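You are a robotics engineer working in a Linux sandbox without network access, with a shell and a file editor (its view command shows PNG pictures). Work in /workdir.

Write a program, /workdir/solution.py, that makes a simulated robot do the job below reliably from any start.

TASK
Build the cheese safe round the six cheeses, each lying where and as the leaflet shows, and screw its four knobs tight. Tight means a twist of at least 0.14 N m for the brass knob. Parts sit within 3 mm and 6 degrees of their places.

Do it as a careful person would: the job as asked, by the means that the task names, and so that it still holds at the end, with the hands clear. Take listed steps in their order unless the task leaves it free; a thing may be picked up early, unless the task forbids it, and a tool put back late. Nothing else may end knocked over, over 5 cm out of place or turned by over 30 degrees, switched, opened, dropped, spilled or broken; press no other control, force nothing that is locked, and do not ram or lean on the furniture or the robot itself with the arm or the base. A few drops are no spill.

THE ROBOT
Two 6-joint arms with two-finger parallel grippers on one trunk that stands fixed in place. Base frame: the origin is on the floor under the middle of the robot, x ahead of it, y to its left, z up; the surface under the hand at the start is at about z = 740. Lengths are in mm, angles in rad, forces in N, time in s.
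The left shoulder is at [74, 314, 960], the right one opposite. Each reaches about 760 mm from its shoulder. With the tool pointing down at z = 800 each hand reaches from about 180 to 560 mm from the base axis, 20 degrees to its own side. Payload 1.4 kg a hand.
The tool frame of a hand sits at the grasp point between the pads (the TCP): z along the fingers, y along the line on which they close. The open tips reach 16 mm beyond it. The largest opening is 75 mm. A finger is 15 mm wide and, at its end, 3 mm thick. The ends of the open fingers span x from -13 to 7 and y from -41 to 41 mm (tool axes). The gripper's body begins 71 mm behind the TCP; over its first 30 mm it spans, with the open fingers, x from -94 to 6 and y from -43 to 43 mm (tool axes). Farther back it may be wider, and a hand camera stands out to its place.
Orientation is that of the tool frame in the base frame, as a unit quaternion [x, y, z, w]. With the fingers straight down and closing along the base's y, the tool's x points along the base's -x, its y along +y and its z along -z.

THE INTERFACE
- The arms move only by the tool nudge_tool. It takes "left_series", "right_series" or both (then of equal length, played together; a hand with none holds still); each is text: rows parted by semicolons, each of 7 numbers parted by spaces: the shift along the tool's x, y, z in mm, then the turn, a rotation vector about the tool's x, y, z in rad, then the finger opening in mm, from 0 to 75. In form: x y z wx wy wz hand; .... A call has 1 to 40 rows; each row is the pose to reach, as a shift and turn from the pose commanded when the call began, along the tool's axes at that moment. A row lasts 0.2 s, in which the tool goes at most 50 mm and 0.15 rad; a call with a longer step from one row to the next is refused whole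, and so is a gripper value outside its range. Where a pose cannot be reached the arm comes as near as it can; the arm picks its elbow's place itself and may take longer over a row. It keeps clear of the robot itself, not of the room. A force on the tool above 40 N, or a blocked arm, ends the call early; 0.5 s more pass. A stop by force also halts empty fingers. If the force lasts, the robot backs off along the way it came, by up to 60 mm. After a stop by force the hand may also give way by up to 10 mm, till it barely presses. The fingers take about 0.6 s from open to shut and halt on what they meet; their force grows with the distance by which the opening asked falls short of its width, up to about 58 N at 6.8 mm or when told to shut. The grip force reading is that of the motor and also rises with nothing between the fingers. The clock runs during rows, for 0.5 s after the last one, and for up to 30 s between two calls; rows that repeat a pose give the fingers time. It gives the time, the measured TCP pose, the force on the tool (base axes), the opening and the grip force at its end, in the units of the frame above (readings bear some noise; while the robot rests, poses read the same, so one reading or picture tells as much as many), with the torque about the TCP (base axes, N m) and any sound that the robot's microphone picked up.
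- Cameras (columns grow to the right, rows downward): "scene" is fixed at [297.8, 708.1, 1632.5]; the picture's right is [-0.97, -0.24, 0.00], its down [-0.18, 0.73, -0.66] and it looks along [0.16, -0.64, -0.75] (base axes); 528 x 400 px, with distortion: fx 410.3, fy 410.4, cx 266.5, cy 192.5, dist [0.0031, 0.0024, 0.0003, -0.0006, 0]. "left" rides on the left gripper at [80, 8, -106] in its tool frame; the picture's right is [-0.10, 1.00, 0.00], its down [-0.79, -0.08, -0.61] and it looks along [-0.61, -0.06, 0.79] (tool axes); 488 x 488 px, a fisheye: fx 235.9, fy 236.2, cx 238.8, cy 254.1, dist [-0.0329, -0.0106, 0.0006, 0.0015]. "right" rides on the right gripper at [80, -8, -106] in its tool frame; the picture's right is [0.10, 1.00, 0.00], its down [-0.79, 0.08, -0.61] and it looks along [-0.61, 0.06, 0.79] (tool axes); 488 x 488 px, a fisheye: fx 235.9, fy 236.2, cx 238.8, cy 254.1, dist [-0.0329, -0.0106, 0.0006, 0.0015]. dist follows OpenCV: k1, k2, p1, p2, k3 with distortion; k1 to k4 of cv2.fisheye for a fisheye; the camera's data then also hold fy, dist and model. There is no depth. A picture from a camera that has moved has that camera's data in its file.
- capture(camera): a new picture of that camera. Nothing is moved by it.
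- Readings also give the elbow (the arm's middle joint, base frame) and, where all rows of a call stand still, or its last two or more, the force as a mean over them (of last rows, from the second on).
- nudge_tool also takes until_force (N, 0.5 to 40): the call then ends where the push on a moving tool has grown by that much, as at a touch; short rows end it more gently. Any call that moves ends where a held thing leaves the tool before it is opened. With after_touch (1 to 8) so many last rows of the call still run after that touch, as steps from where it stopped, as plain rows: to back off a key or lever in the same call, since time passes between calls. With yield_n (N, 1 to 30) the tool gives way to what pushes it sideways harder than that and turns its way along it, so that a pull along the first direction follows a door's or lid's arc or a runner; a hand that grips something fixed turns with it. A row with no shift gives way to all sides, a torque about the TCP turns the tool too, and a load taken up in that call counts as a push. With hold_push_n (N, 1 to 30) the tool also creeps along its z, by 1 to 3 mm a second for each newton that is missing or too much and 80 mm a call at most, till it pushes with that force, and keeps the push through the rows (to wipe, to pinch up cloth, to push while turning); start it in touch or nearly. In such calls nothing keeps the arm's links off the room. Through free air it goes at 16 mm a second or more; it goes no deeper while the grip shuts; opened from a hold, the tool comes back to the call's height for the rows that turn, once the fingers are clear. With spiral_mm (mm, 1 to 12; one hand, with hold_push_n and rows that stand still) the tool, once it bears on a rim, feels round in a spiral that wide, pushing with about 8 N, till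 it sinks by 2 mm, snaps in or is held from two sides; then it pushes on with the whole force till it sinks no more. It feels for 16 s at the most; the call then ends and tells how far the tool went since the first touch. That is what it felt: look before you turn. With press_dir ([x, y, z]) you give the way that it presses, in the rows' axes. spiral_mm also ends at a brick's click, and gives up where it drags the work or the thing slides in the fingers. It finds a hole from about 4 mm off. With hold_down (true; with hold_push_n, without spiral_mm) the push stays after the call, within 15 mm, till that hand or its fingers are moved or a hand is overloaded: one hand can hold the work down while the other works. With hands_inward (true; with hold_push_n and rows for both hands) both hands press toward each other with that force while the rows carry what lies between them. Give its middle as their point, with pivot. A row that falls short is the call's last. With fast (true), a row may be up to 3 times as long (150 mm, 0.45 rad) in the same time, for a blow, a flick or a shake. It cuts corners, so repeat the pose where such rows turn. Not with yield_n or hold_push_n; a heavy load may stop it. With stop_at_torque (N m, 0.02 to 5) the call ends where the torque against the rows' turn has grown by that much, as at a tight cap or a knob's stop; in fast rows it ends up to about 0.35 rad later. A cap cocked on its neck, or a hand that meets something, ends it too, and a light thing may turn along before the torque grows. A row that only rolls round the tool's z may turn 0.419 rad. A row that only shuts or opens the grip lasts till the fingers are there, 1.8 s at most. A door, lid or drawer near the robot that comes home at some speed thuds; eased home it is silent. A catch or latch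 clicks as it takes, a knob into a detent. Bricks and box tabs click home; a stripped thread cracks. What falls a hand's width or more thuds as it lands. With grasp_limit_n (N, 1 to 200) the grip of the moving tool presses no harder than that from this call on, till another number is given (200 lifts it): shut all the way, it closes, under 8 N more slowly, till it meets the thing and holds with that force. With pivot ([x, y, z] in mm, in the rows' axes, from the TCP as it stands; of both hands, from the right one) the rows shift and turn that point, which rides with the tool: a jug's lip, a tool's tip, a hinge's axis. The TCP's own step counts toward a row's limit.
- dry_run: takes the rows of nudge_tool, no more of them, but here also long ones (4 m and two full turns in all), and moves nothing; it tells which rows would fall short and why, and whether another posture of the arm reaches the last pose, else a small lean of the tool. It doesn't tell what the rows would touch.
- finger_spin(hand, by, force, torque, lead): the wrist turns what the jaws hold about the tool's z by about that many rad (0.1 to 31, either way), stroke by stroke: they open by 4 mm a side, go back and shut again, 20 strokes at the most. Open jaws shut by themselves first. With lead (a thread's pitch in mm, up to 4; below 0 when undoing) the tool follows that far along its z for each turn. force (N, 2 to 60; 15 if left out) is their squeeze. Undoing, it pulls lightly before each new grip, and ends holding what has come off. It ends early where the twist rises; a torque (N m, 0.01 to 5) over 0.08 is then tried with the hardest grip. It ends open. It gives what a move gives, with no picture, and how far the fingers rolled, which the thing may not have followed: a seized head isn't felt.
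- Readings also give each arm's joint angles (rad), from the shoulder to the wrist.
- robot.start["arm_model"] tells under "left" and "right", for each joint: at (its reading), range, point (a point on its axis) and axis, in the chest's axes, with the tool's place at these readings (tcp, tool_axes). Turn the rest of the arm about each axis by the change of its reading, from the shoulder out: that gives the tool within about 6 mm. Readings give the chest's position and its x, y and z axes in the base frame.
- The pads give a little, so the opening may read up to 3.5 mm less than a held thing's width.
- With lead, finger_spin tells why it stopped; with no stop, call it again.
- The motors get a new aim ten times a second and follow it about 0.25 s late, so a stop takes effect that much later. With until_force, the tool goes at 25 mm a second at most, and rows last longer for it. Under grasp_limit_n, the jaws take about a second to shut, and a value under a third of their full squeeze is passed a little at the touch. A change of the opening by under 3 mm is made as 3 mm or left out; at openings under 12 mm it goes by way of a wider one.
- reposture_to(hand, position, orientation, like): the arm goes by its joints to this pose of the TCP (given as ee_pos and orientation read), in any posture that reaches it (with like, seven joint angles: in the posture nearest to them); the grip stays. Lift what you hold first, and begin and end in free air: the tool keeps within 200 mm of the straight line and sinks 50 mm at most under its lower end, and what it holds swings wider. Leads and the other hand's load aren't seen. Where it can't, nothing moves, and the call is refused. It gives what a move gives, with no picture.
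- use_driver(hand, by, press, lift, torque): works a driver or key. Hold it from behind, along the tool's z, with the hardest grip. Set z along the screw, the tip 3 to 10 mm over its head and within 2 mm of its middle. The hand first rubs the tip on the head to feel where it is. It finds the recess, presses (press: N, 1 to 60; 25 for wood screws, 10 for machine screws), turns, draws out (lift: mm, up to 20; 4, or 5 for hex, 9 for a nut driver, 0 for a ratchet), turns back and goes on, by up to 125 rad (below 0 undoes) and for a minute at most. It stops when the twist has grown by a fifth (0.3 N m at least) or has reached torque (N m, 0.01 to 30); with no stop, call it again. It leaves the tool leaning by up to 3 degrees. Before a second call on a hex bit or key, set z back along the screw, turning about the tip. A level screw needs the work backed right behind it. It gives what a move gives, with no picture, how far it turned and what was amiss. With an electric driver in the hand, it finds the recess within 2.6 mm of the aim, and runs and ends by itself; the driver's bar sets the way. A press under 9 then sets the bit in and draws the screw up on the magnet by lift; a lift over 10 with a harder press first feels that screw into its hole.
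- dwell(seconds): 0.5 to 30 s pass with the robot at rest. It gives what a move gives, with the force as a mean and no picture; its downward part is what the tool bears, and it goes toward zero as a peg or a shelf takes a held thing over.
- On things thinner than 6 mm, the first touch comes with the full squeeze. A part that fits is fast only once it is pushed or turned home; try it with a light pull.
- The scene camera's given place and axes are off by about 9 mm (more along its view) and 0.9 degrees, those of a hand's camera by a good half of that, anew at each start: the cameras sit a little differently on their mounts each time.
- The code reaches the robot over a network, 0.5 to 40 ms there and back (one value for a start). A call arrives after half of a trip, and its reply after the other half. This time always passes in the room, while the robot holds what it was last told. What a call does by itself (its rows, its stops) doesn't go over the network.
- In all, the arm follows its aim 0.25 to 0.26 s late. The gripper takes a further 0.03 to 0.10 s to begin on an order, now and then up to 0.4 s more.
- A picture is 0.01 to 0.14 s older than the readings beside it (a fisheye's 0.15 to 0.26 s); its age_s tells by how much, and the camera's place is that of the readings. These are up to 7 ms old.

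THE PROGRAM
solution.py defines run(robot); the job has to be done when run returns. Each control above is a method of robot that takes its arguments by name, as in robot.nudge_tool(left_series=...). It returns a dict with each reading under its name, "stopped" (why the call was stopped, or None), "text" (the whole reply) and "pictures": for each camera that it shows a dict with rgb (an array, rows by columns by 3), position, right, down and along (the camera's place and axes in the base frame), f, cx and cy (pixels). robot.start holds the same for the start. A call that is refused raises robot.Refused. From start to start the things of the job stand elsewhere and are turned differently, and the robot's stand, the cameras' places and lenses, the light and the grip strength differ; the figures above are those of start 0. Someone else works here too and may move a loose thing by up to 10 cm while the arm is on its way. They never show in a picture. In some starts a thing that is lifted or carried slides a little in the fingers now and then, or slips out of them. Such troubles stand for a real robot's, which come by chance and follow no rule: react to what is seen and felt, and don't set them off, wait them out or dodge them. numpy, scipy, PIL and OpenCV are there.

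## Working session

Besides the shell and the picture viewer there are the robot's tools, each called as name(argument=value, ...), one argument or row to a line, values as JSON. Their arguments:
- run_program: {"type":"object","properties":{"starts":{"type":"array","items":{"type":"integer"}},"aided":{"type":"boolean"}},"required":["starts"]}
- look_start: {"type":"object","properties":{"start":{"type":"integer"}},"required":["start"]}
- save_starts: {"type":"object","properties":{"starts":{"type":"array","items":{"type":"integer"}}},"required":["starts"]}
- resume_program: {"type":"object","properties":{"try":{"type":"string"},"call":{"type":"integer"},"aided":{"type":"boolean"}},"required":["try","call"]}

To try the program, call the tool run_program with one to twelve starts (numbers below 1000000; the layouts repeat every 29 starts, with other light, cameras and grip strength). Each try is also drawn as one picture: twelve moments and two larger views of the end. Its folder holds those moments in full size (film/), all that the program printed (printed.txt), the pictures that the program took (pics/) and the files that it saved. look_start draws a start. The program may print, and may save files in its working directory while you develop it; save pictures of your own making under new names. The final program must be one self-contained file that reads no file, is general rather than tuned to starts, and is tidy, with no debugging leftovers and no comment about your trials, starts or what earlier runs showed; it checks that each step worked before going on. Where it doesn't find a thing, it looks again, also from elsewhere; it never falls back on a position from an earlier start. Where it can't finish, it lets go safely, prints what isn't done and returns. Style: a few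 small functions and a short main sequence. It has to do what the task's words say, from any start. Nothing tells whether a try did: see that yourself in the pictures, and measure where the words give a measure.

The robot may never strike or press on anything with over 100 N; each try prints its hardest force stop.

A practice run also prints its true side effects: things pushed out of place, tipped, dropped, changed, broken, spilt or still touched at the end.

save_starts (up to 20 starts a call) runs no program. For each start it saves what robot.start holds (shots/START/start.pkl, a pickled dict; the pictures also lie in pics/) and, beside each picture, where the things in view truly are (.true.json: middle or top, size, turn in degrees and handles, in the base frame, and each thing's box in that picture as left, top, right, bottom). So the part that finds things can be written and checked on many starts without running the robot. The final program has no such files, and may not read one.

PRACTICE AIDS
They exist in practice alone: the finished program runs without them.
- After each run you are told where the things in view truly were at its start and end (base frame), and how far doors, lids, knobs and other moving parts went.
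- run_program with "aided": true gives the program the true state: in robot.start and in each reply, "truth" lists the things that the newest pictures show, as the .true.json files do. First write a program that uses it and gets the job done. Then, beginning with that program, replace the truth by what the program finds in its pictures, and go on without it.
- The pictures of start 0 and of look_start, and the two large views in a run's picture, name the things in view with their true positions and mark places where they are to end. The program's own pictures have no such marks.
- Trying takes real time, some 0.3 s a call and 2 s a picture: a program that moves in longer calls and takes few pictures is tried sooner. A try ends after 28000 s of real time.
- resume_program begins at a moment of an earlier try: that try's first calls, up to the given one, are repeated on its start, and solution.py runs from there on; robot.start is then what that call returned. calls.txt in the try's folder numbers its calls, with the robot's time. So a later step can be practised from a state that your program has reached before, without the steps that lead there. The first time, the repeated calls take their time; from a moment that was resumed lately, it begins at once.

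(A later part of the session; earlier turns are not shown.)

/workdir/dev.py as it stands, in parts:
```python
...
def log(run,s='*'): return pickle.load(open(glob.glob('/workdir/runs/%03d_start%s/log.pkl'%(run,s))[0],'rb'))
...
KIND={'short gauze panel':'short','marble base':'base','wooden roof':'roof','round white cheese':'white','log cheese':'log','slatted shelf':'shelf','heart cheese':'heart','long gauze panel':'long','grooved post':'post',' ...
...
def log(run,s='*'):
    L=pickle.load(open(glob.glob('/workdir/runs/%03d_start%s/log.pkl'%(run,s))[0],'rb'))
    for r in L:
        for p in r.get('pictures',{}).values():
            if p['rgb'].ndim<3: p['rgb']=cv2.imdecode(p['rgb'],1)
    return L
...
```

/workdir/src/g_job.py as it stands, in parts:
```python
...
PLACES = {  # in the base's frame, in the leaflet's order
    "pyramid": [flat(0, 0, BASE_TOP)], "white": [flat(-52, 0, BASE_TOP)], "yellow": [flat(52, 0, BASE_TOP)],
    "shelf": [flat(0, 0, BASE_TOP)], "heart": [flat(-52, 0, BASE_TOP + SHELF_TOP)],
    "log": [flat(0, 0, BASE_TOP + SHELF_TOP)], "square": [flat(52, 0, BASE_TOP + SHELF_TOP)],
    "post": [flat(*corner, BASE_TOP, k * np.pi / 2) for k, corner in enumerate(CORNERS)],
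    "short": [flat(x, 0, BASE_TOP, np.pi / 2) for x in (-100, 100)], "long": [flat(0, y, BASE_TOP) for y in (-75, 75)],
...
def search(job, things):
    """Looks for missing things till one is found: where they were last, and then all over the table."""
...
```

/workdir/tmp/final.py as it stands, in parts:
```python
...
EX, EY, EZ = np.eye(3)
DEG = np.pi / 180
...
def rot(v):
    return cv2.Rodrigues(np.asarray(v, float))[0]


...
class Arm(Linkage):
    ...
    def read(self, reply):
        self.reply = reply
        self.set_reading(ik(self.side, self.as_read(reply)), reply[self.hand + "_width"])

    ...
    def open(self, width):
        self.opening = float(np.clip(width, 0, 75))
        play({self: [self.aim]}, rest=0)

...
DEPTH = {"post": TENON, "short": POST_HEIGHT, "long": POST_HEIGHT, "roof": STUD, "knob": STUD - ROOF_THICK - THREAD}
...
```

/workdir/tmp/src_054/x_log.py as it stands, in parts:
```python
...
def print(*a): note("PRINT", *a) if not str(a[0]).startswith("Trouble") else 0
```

```bash
cd /workdir && export OMP_NUM_THREADS=1; python insp.py 56 2>&1 | cut -c1-260; sed -n 262,500p src/h_main.py
```

```text
205 py 3.0/2.0, wh 2.5/1.3, ye 1.5/1.5, py 1.4/1.4, wh 1.1/1.3, ye 1.6/1.5, sh 1.0/1.4, he 1.4/0.9, lo 1.1/1.4, sq 2.5/2.7, he 1.4/0.9, lo 1.1/1.4 | po4 kn3 kn4
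206 py 2.4/2.2, wh 1.7/2.2, ye 1.2/1.9, py 1.7/1.4, wh 1.6/2.2, ye 1.2/1.9, sh 0.6/1.0, he 1.0/0.1, lo 1.2/0.0, sq 1.9, sh 0.8/1.0, he 1.1/0.1 | kn2
207 py 1.9/2.0, wh 1.7/1.0, ye 0.8/0.1, sh 1.3/1.0, he 0.8/1.1, lo 2.1/2.2, sq 8.1, he 1.1/1.1, lo 2.1/2.2, sq 1.1, po 1.0/0.7, po 0.6/0.7 | kn3
208 py 2.0/1.0, wh 2.8/3.1, ye 1.2/2.0, py 1.9/1.0, wh 2.2/2.2, ye 1.0/2.0, sh 0.9/1.0, sh 0.7/1.0, he 2.0/1.3, lo 0.7/1.0, he 2.1/1.3, lo 0.5/1.0 | sh4 kn5
209 py 2.1/2.2, wh 2.0/1.1, ye 1.1/1.4, sh 0.8/1.4, he 2.3/1.5, lo 2.4/1.4, sq 1.3, he 2.9/2.3, lo 2.7/2.0, sq 1.5, he 1.5/0.1, lo 1.3/0.0 | po3 kn2
210 py 1.9/1.0, wh 0.5/0.0, ye 1.8/1.4, sh 0.3/0.0, he 0.9/1.0, lo 0.9/1.0, sq 1.6, po 1.2/1.0, po 1.5/1.0, po 0.5/1.0, po 0.3/1.0, sh 0.9/1.0 | ro2
211 py 2.4/3.0, wh 1.8/2.2, ye 1.1/1.0, py 2.6/3.2, wh 1.9/2.2, ye 1.0/1.0, sh 0.4/0.0, sh 0.6/0.0, he 1.3/1.3, he 1.3/1.3, lo 1.1/1.0, sq 1.2 | kn2
212 py 1.6/2.0, wh 0.6/0.1, ye 0.9/1.0, sh 0.6/0.0, he 0.6/0.1, lo 0.8/1.0, sq 1.4, sh 0.7/0.0, he 0.7/0.1, lo 0.9/1.0, sq 1.5, po 0.8/0.7 | 
213 py 1.2/1.4, wh 1.2/0.6, ye 1.3/1.5, sh 1.2/1.0, sh 1.1/1.0, he 1.7/2.0, lo 2.5/3.2, he 1.5/2.0, lo 2.1/3.0, sq 1.4, sh 1.1/1.0, he 1.4/2.0 | kn2
214 py 2.6/2.2, wh 0.8/1.0, ye 1.3/1.5, py 1.6/1.4, wh 1.0/1.0, ye 1.3/1.5, sh 0.5/1.0, he 1.7/0.1, lo 1.4/1.4, sq 0.8, po 1.6/1.3, po 0.4/1.3 | kn2
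215 py 2.0/2.0, wh 1.5/1.6, ye 0.6/0.6, sh 0.5/1.0, he 1.1/1.3, lo 1.5/1.4, sq 0.6/1.6, po 0.4/0.2, po 0.6/0.2, po 0.5/0.2, po 1.1/0.2, sh 2.8/0.2 | 
216 py 2.3/2.2, wh 0.4/0.2, ye 1.3/1.2, sh 1.2/1.4, he 1.1/0.9, lo 3.0/1.0, sq 1.6, he 1.1/0.9, lo 2.0/0.0, sq 1.8, po 0.5/0.9, po 0.4/0.9 | kn2
PROBES = sorted((1.3 * (i + k * np.exp(1j * np.pi / 3)) for i in range(-3, 4) for k in range(-2, 3)),
                key=lambda shift: np.hypot(shift.real - 0.1, 1.4 * shift.imag))[:15]  # real: toward the camera


def place_of(thing):
    """The place on the base that a thing on it is nearest to."""
    return min(PLACES[thing.kind], key=lambda T: gap(T, thing.local())[0])


def offset(thing):
    """How the shelf or the roof is shifted and turned from its place."""
    return min(alike(thing.kind, thing.local() @ inv(place_of(thing))), key=lambda T: abs(yaw_of(T)))


def guides_of(job, kind, local):
    """The posts along which a part slides to its place."""
    reach = {"post": 0, "knob": 20, "roof": 150}.get(kind, 110)
    return [p for p in job.all("post") if p.parent is job.base and np.linalg.norm((p.local() - local)[:2, 3]) < reach]


def mouth(job, local, guides):
    """A place on the base, shifted and turned as the tops of the guiding posts lean."""
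    if not guides:
        return job.base.pose() @ local
    tops = np.array([apply(post.local(), POST_HEIGHT * EZ)[:2] for post in guides])
    there, here = tops @ (1, 1j), (np.sign(tops) * CORNERS[2]) @ (1, 1j)
    turn = np.angle(np.sum((there - there.mean()) * np.conj(here - here.mean())))
    shift = there.mean() - here.mean() * np.exp(1j * turn)
    return job.base.pose() @ flat(shift.real, shift.imag, 0, turn) @ local


def waiting_place(arm, goal):
    """A place over a goal from which the camera sees it, and where the held part can't meet the shelf or a stud."""
    kind, behind = arm.held.kind, unit(holding(arm, goal)[:3, 0] * (1, 1, 0))
    asides = {"post": [(-15, -15, 0), (-20, -3, 0), (-3, -20, 0)] @ goal[:3, :3].T, "knob": [0 * EZ],
              "roof": [80 * behind, 40 * behind, 0 * EZ]}.get(kind, [18 * goal[:3, 1], -18 * goal[:3, 1]])
    places = np.array([shifted(goal, aside + (DEPTH[kind] + 16) * EZ) for aside in asides])
    return places[np.minimum(arm.reach(places @ inv(arm.held.local())), 0.06 if kind == "roof" else 0.3).argmax()]


def feel_stud(job, knob, top):
    """Learns from a knob's resting on its stud how far from the camera it is held, which pictures tell poorly."""
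    knob.loosen(spread(0.3, 0, 1.5, 0, 0, 0))
    foot = knob.pose()[:3, 3]
    job.belief.learn(np.r_[EZ, np.cross(foot, EZ)] @ (knob.jacobian() - job.base.jacobian()), top - foot[2], 0.25)


def peck(arm, rim):
    """Lowers the tool in small steps, steering it till the held part is at the rim; tells how far the part sank,
    and whether something bears it."""
    free = arm.lag()
    for _ in range(7):
        shift = arm.miss(rim)[0]
        arm.nudge(0.6 * shift * (1, 1, 0) * (shift[2] < -0.3) - 2 * EZ)
        *aside, sunk = arm.miss(rim)[0]
        note("     step", -arm.miss(rim)[0], arm.lag())
        halted = arm.lag()[2] < -4.5 and sunk < shift[2] + 0.8
        skids = np.hypot(*aside) > 2.7 and (arm.lag() - free)[2] < -2.5
        if sunk > 4.6 or halted or skids or arm.held.kind in PANELS and np.linalg.norm(arm.lag() - free) > 5:
            break
    return sunk, skids or arm.lag()[2] < min(free[2], 0) - 2


def in_line(thing, goal):
    """Whether a part on its way down still lies along its socket, grooves or studs."""
    aside, turn = np.linalg.norm((thing.pose() - goal)[:2, 3]), gap(thing.pose(), goal)[1]
    return aside < (4.8 if thing.kind == "roof" else 8) and (turn < 3 * DEG or thing.kind in ("post", "knob"))


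def is_home(thing, goal):
    _, across, height = apply(inv(goal), thing.pose()[:3, 3])
    return height < 7 and abs(across) < 8 if thing.kind in PANELS else height < 3 and in_line(thing, goal)


def approach(job, arm, local, guides):
    """Brings the held part close over the mouth of its place, with a look from farther off and one from there."""
    thing, depth = arm.held, DEPTH[arm.held.kind]
    job.go(arm, holding(arm, waiting_place(arm, mouth(job, local, guides))))
    for post in guides:
        post.loosen(spread(0.4, 0.4, 0, 0.3, 0.3, 1))
    check_hold(job, arm, job.base, local)
    note("  over", brief(inv(mouth(job, local, guides)) @ thing.pose()))
    if thing is job.roof or thing.kind in PANELS:
        arm.line(holding(arm, mouth(job, local, guides), depth + 14))
    arm.nudge(*arm.miss(holding(arm, mouth(job, local, guides), depth + 4)), step=8)
    check_hold(job, arm, job.base, local)


def enter(job, arm, local):
    """Feels the held part into the mouth of its socket, grooves or holes, with a look at each try."""
    thing, depth, guides = arm.held, DEPTH[arm.held.kind], guides_of(job, arm.held.kind, local)
    knob = thing.kind == "knob"
    approach(job, arm, local, guides)
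    for probe in (0j, *PROBES):
        rim = holding(arm, mouth(job, local, guides), depth)
        shift = (probe + 0.4 * knob) * (unit(rim[:2, 0]) @ (1, 1j))
        rim = shifted(rim, (shift.real, shift.imag, 0))
        arm.settle(shifted(rim, 3 * EZ), 0.5)
        note("  try", shift.real, shift.imag, brief(inv(mouth(job, local, guides)) @ thing.pose()))
        sunk, bears = peck(arm, rim)
        smooth = sunk > 4.6 and not bears
        if not (knob and smooth):
            check_hold(job, arm, job.base, local)
        note("   ->", brief(inv(mouth(job, local, guides)) @ thing.pose()), arm.lag())
        goal = job.base.pose() @ local
        if (thing.pose() - goal)[2, 3] < depth - 3.8 and in_line(thing, goal) and (smooth or thing.kind not in PANELS):
            return
        if knob and bears and sunk < 2.5:
            feel_stud(job, thing, goal[2, 3] + depth)
        arm.nudge(((rim - arm.commanded())[2, 3] + (16 if knob else 6)) * EZ)
        if knob:  # it may have dragged the stud to any side of its hole in the roof
            guides[0].put(job.base, offset(job.roof) @ place_of(guides[0]), spread(0.6, 0.6, 0, 0.3, 0.3, 2))
            job.roof.loosen(spread(0.7, 0.7, 0, 0, 0, 0.3))
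            approach(job, arm, local, guides)
    raise Trouble("the %s won't go in" % thing.kind)


def plug(job, arm, local):
    """Puts the held part into its place and lowers it till it bears."""
    enter(job, arm, local)
    thing, goal = arm.held, job.base.pose() @ local
    if thing.kind in PANELS:
        arm.line(holding(arm, goal, POST_HEIGHT - 18), 7)
        if check_hold(job, arm, job.base, local) < 0.45 or not in_line(thing, goal):
            raise Trouble("a corner of the panel has missed its groove")
    for _ in range(12):
        height = (thing.pose() - goal)[2, 3]
        if height > 10 and arm.lag()[2] > -5:
            arm.line(holding(arm, goal, max(height - 35, 4)), 7)
        elif height > -1.5 and arm.lag()[2] > (-2.5 if height < 2 else -7):
            arm.nudge(-2.5 * EZ)
    if not is_home(thing, goal):
        check_hold(job, arm, job.base, local)
    note("  home", brief(inv(goal) @ thing.pose()), arm.lag())
    if not is_home(thing, goal):
        raise Trouble("the %s sticks on its way down" % thing.kind)
    release(arm, job.base, local, PLAY[thing.kind])


def misfit(thing, place):
    """How far a thing on the base lies from a place, in mm; a turn of 5 degrees counts as 3 mm."""
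    shift, turn = min((gap(thing.local(), T) for T in alike(thing.kind, place)), key=lambda miss: miss[1])
    return max(shift, 0.6 * turn / DEG * (TURNS.get(thing.kind) != 12))


def on_support(job, kind, place):
    """A place on the base; one on the shelf is shifted and turned as far as the shelf is."""
    return offset(job.shelf) @ place if LAYER[kind] == 2 else place


def off_place(job, thing):
    return max(misfit(thing, place_of(thing)), misfit(thing, on_support(job, thing.kind, place_of(thing))))


def left_to_do(job, kind):
    """The things of a kind that are not in a place, and the places that are not filled."""
    def sits(thing, place):
        return thing.parent is job.base and thing not in job.askew and misfit(thing, place) < 12
    return ([t for t in job.all(kind) if not any(sits(t, T) for T in PLACES[kind])],
            [T for T in PLACES[kind] if not any(sits(t, T) for t in job.all(kind))])


def next_move(job, kind):
    """Pairs the things of a kind with their places, and tells which to move first, where to and how."""
    things, places = left_to_do(job, kind)
    moves = [[plan_move(job, thing, alike(kind, job.base.pose() @ T)) for T in places] for thing in things]
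    order = least_sum(np.minimum([[move.cost for move in row] for row in moves], DETOUR + 3))[1]

    def urgency(option):
        thing, place, move = option
        near, far = (np.linalg.norm(T[:2, 3] - (60, 300)) for T in (thing.pose(), job.base.pose() @ place))
        return (near if kind in PANELS else 1000 * (move.cost > DETOUR + 3) - far) - 2000 * (thing.parent is None)
    return min(((things[i], places[j], moves[i][j]) for j, i in enumerate(order)), key=urgency)


def install(job, kind):
    """Brings one more thing of a kind to its place; by way of the table, if no grasp suits both ends."""
    thing, place, move = next_move(job, kind)
    if thing.parent is job.rack and turn_rack(job, thing):
        recover(job)
        move = move._replace(arm=None)
    if move.arm is None:
        make_room(job, thing)
        move = plan_move(job, thing, alike(kind, job.base.pose() @ place))
    for detours in range(2):
        if move.cost > (DETOUR + 3 if thing.parent is not job.base and not detours else 40):
            set_aside(job, thing, alike(kind, job.base.pose() @ place))
            move = plan_move(job, thing, alike(kind, job.base.pose() @ place))
    arm = pick(job, move, thing)
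    local = min(alike(kind, place), key=lambda T: gap(job.base.pose() @ T, move.goal)[1])
    local = between(local, on_support(job, kind, local), 0.5)
    job.unchecked.add(thing)
    for attempt in range(2):
        try:
            return plug(job, arm, local) if kind in DEPTH else lay(job, arm, job.base, local)
        except Trouble as trouble:
            note("trouble", trouble)
            draw_back(job, arm)
            if attempt or job.missing():
                raise
            report(job, trouble)


def inspect(job, things):
    """Checks from two sides that these things are on the base; notes which of the loose ones lie askew."""
    loose, rest = [t for t in things if t.kind not in DEPTH], [t for t in job.base.with_riders() if t not in things]
    for thing in loose:
        thing.loosen(lying(0.8, 1.5))
    matches = []
    for picture in view(job, apply(job.base.pose(), max(t.local()[2, 3] for t in things) * EZ), 2, 150):
        match_up(picture, *rest, *picture.arm.parts)
        matches.append([match_up(picture, thing, enough=0.45 if thing in loose else -1) for thing in things])
        snap(picture, job.base.with_riders())
    job.checks.update(things)
    job.unchecked.difference_update(things)
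    walled_in = any(t.kind in DEPTH for t in job.base.with_riders())
    for thing, match in zip(things, np.max(matches, 0)):
        note("  inspected", thing.kind, brief(thing.local())[[0, 1, 5]], off_place(job, thing), match)
        if match < (0.3 if thing in loose else 0.25):
            thing.lose()
            job.unchecked.add(thing)
        elif thing in loose and off_place(job, thing) > (3.2 if walled_in else min(2.2 + 0.2 * job.checks[thing], 2.8)):
            job.askew.add(thing)


# ---------------------------------------------------------------- the knobs

STROKES = np.array([[pinch((0, 0, 13 - THREAD), yaw, tilt) for yaw in range(360, -360, -10)]
                    for tilt in range(-20, 41, 10)])
TIGHT = 0.2  # N m, with a margin over the 0.14 asked for
MOST_TURNS = 10


def can_turn(arm, tools):
    return np.minimum(arm.reach(tools), arm.reach(above(tools, 30)) + 0.05) > 0.1


def stroke_angles(arm, places):
    """For each tilt of the hand, the longest stroke round a knob in degrees, less a little for the tilt."""
```

```bash
cd /workdir && export OMP_NUM_THREADS=1; ls runs | sed 's/_start.*//' | uniq -c | tail -14 | tr '\n' ';'; echo; cat > tmp/acc.py <<'EOF'
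exec(open('/workdir/dev.py').read())
import re, os
rows=[]
for run in map(int,sys.argv[1:]):
  for d in sorted(glob.glob('/workdir/runs/%03d_start*'%run)):
    s=int(d.split('start')[-1])
    if not os.path.exists(d+'/log.pkl'): continue
    L={r['n']:r for r in log(run,s)}
    sign=None; ev=[]
    for line in open(d+'/notes.txt'):
        if 'inspected' in line:
            n=int(line[1:5]); T={}
            for m in range(n-12,n+1):
                for t in L.get(m,{}).get('truth',[]): T[KIND.get(t['name'])]=t
            k,v,miss=re.search(r'inspected (\w+) \[(.*?)\] (\S+)',line).groups()
            if k in T and 'base' in T and k not in DEPTH:
                B=T['base']; p=rot(-B['yaw']*DEG*EZ)@(np.array(T[k]['centre'])-B['centre'])
                v=np.array(v.split(),float)
                if k=='white' and sign is None: sign=np.sign(p[0]*v[0])
                ev.append((k,v,p,float(miss),n,B['yaw']))
    for k,v,p,miss,n,yaw in ev:
        if sign is None: continue
        pl=PLACES[k][0][:2,3]
        rows.append((run,s,n,k,v[:2]-pl,sign*p[:2]-pl,miss,yaw+(180 if sign<0 else 0)))
pickle.dump(rows,open('tmp/acc.pkl','wb'))
for k in sorted({r[3] for r in rows}):
    R=[r for r in rows if r[3]==k and r[6]<5]
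    b=np.array([r[4] for r in R]); t=np.array([r[5] for r in R]); m=np.array([r[6] for r in R])
    W=lambda a:np.array([(rot(r[7]*DEG*EZ)@np.r_[x,0])[:2] for r,x in zip(R,a)])
    print(k,len(R),'bel mean',b.mean(0).round(2),'sd',b.std(0).round(2),'| true mean',t.mean(0).round(2),'sd',t.std(0).round(2),'| diff mean',(t-b).mean(0).round(2),'sd',(t-b).std(0).round(2),'| world: bel',W(b).mean(0).round(2),'diff',W(t-b).mean(0).round(2), 'miss',m.mean().round(2),np.linalg.norm(b,axis=1).mean().round(2))
EOF
python tmp/acc.py 50 51 52 53 54 55 56 2>&1 | cut -c1-260
```

```text
     10 043;     12 044;      1 045;      1 046;      2 047;     12 048;     12 049;     12 050;     12 051;     10 052;     12 053;     12 054;     12 055;     12 056;
heart 483 bel mean [-0.34  0.15] sd [0.58 0.74] | true mean [-0.24  0.28] sd [0.86 0.75] | diff mean [0.1  0.13] sd [0.6  0.48] | world: bel [-0.04 -0.01] diff [-0.19  0.08] miss 1.53 0.95
log 470 bel mean [-0.18  0.05] sd [0.72 1.23] | true mean [0.03 0.27] sd [1.01 1.2 ] | diff mean [0.21 0.22] sd [0.59 0.41] | world: bel [-0.55 -0.11] diff [-0.11  0.12] miss 1.53 1.26
pyramid 94 bel mean [-0.27  0.16] sd [1.24 1.25] | true mean [-0.3   0.33] sd [1.22 1.42] | diff mean [-0.03  0.17] sd [0.49 0.47] | world: bel [-0.78 -0.23] diff [-0.16  0.02] miss 2.02 1.67
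shelf 154 bel mean [-0.03 -0.11] sd [0.69 0.57] | true mean [-0.09 -0.06] sd [0.78 0.7 ] | diff mean [-0.07  0.06] sd [0.44 0.36] | world: bel [0.13 0.01] diff [-0.01 -0.06] miss 0.86 0.8
square 18 bel mean [ 0.62 -0.46] sd [1.19 0.59] | true mean [ 0.59 -0.18] sd [1.24 0.63] | diff mean [-0.03  0.27] sd [0.47 0.53] | world: bel [0.36 0.54] diff [-0.22  0.03] miss 1.78 1.34
white 94 bel mean [-0.55  0.07] sd [1.03 0.67] | true mean [-0.41  0.04] sd [1.05 0.82] | diff mean [ 0.14 -0.03] sd [0.49 0.58] | world: bel [-0.5  -0.21] diff [0.01 0.03] miss 1.22 1.2
yellow 93 bel mean [-0.05 -0.04] sd [0.94 0.67] | true mean [-0.23  0.16] sd [1.02 0.79] | diff mean [-0.19  0.2 ] sd [0.39 0.5 ] | world: bel [-0.23  0.08] diff [-0.15 -0.02] miss 1.03 1.01
```

```bash
cd /workdir && grep -n "^def \|^class \|    def " src/g_job.py | tr '\n' ' ' | cut -c1-3000; echo; sed -n '/^def check_hold/,/^def set_aside/p' src/g_job.py
```

```text
16:class Job: 19:    def __init__(self, robot): 33:    def all(self, *kinds): 36:    def on_table(self): 39:    def standing(self): 42:    def missing(self): 45:    def fallen(self): 50:    def map_room(self, table): 57:    def terrain(self, *without, built=False): 62:    def go(self, arm, T): 67:    def park(self, arm): 71:    def make_way(self, arm): 74:    def catch_up(self): 80:def parking(arm): 91:def sweep(arm, T): 96:def overview(arm): 104:def calibrate(job, pictures): 115:def survey(job): 132:def view(job, spot, count, far, variety=2): 151:def seats(job, thing): 157:def adopt(job, thing): 170:def look_for(job, thing, spot, close): 172:    def guesses(overhead, thing, count): 203:def search(job, things): 215:def match_up(picture, thing, *others, enough=0.68): 245:def observe(arm, thing, *others): 252:def give_up_on(thing): 257:def glance(job, picture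): 278:def alike(kind, T): 284:def goals_of(job, kind): 288:def plan_move(job, thing, goals, penalty=0.0, rise=None): 306:def least_distance(distance, thing, poses): 312:def onward_cost(job, thing, stops, goals): 314:    def cost(part): 325:def stopovers(job, thing, goals, keep_free=False): 343:def tipping_axis(T): 348:def tipped(thing, stops, cost, axes, most): 363:def hover(job, arm, thing, grasp): 387:def raise_edge(job, arm, panel, grasp): 402:def take_hold(job, arm, thing, grasp): 426:def pick(job, move, thing): 448:def holding(arm, goal, height=0.0): 453:def has_slid(thing): 457:def check_hold(job, arm, parent, local): 478:def release(arm, parent, local, sigma): 491:def lay(job, arm, parent, local, look=True): 493:    def goal(): 523:def set_aside(job, thing, goals, keep_free=False): 534:def put_down(job, arm): 556:def draw_back(job, arm): 574:def drags(job, panel, terrain): 579:    def level(shift): 593:def plan_drag(job, panel): 606:def drag(job, panel, move): 631:def recover(job): 650:def report(job, trouble): 656:def persist(job, step, *args): 

def check_hold(job, arm, parent, local):
    """Looks at the held thing, which may have slid in the fingers, and at the place where it is to be set."""
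    thing, group = arm.held, parent.with_riders() if parent else []
    if arm.has_dropped():
        raise Trouble("the %s has slipped out of the fingers" % thing.kind)
    thing.loosen(spread(0.4, 0.1, 0.1 if thing.kind in SMALL else 0.4, 0.1, 0.4, 0.1))
    picture = arm.look()
    match = match_up(picture, thing, *arm.parts)
    if not parent:
        glance(job, picture)
    elif edges_in_view(picture, group) > 30 and match_up(picture, *group) < 0.25:
        snap(picture, [thing, *group, *arm.parts])
        give_up_on(parent)
    snap(picture, [thing, *group, *arm.parts])
    if has_slid(thing):
        tool = holding(arm, parent.pose() @ local if parent else local)
        if np.isinf(awkwardness(arm, tool[None], arm.width + 6, 10, job.terrain())[0]):
            raise Trouble("the %s has slid too far in the fingers" % thing.kind)
    return match


def release(arm, parent, local, sigma):
    """Lets go of a thing that has come to rest about at this pose, draws the hand back and looks at it."""
    thing, arm.held = arm.held, None
    thing.put(parent, local, sigma)
    arm.open(arm.width + (7 if parent else 14))
    arm.line(retreat(arm, arm.pose(), max(35, thing.top() - arm.pose()[2, 3] + 28)))
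    if thing.tilt() > UPRIGHT:
        thing.lose()
    elif observe(arm, thing, *[t for t in (parent.with_riders() if parent else []) if t is not thing]) < 0.3:
        give_up_on(thing)
    note("  left at", brief(inv(local) @ thing.local()))


def lay(job, arm, parent, local, look=True):
    """Sets the held thing down on the table (no parent) or, with more care, on the base."""
    def goal():
        return parent.pose() @ local if parent else local
    thing, drift = arm.held, np.zeros(3)
    job.go(arm, holding(arm, goal(), DROP.get(thing.kind, 35) + 12 if parent else 30))
    if look:
        check_hold(job, arm, parent, local)
    if thing.kind in LIFT:  # a post or panel may hang higher or lower than it seems
        height, press = (15, 5) if thing.kind in PANELS else (5, 2.5)
        arm.line(holding(arm, local, height + 1), 8)
        arm.settle(holding(arm, local, height), 0.5, 4)
        arm.sink(press)
        note("  down", brief(inv(goal()) @ thing.pose()), "lag", arm.lag())
        return release(arm, None, shifted(local, (thing.pose() - local)[:3, 3] * (1, 1, 0)), lying(3, 2))
    arm.line(holding(arm, goal(), 5), 8)
    if parent:
        arm.settle(holding(arm, goal(), 4))
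        check_hold(job, arm, parent, local)
    for allowed in (0.8, 1.1, np.inf):
        arm.settle(holding(arm, shifted(goal(), -0.5 * drift), 2.5), 0.5, 4)
        note("  over", brief(inv(goal()) @ thing.pose()))
        arm.nudge(-3.8 * EZ, step=2)
        drift = (thing.pose() - goal())[:3, 3] * (1, 1, 0)
        note("  down", brief(inv(goal()) @ thing.pose()), "lag", arm.lag(), "tool", brief(inv(goal()) @ arm.pose()))
        if not parent or np.linalg.norm(drift) < allowed:
            break
        arm.nudge(3.8 * EZ)
    T = inv(goal()) @ thing.pose()
    release(arm, parent, local @ flat(*T[:2, 3], 0, yaw_of(T)), lying(1.2, 2))


def set_aside(job, thing, goals, keep_free=False):
```

```bash
cd /workdir && export OMP_NUM_THREADS=1; cp -r src tmp/src_056; python strip.py solution.py check; wc -l solution.py; grep -nE "open\(|pickle|truth|note\(|snap\(|checkpoint|import " solution.py | grep -v "arm.open\|def open\|self.open" | head -20; head -40 solution.py; sed -n '/^def advance/,$p' solution.py; cp solution.py tmp/final_057.py
```

```text
2705 lines; 0 over 120
2704 solution.py
6:import itertools
7:from collections import Counter, namedtuple
9:import cv2
10:import numpy as np
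11:from scipy.spatial import ConvexHull
12:from scipy.spatial.transform import Rotation
"""Builds the cheese safe with two arms, guided by the hand cameras.

Every part has a model. Its edges are fitted to each picture in one filter, which also learns the errors of the
arms and the camera mounts. Grasps and paths are planned on these models. Lengths are in mm, angles in rad.
"""
import itertools
from collections import Counter, namedtuple

import cv2
import numpy as np
from scipy.spatial import ConvexHull
from scipy.spatial.transform import Rotation

EX, EY, EZ = np.eye(3)
DEG = np.pi / 180
TABLE = 740.0


# ---------------------------------------------------------------- poses

def unit(v):
    return v / (np.linalg.norm(v, axis=-1, keepdims=True) + 1e-12)


def rot(v):
    return cv2.Rodrigues(np.asarray(v, float))[0]


def rotvec(R):
    return Rotation.from_matrix(R).as_rotvec()


def pose(p=(0, 0, 0), R=None):
    T = np.eye(4)
    T[:3, 3] = p
    if R is not None:
        T[:3, :3] = R
    return T


def advance(job):
    """Takes the next step of the leaflet, once the earlier ones are checked; tells whether all are done."""
    kind = next((kind for kind in PLACES if left_to_do(job, kind)[0]), None)
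    built = [t for t in job.all(*PLACES) if t.parent is job.base and job.roof.parent is not job.base]
    open_to_view = [t for t in built if LAYER[t.kind] or job.shelf not in built]
    on_top = [t for t in built if LAYER[kind] < LAYER[t.kind] < LAYER["post"]]
    if any(LAYER[t.kind] < LAYER[kind] or off_place(job, t) > 3 for t in job.unchecked.intersection(open_to_view)):
        inspect(job, [t for t in open_to_view if t in job.unchecked or t.kind in (LIFT if kind == "roof" else CHEESES)])
    elif on_top:
        set_aside(job, on_top[-1], goals_of(job, on_top[-1].kind))
    elif kind:
        install(job, kind)
    elif slack := [t for t in job.all("knob") if t not in job.tight]:
        screw(job, min(slack, key=lambda t: t.losses))
    return len(job.tight) == 4


def bring_base(job):
    job.rack_home = persist(job, lambda job: job.rack.pose())
    for gain in (4, 8, 8, 8, 12, 12, 20, 20):
        if persist(job, pull_base, gain):
            return


def build(job):
    for _ in range(64):
        if persist(job, advance):
            return
    raise Hopeless("some part won't sit in its place")


def tidy_up(job):
    """Puts the panels' rack back if it had to be moved far."""
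    if persist(job, turn_rack):
        persist(job, turn_rack)


def stand_clear(job):
    """Sets down what the hands hold and parks them."""
    for arm in job.arms * 3:
        try:
            draw_back(job, arm)
            if arm.held:
                put_down(job, arm)
            job.park(arm)
        except (Trouble, arm.robot.Refused) as trouble:
            report(job, trouble)


def run(robot):
    job = Job(robot)
    try:
        survey(job)
        bring_base(job)
        build(job)
        tidy_up(job)
        print("The safe is built and its knobs are tight.")
    except (Hopeless, Trouble, robot.Refused) as trouble:
        parts = [t.kind for kind in PLACES for t in left_to_do(job, kind)[0]]
        print("Not done: %s. Parts not in place: %s. Knobs not tight: %d." % (trouble, parts, 4 - len(job.tight)))
    if job.table is not None:
        stand_clear(job)
```

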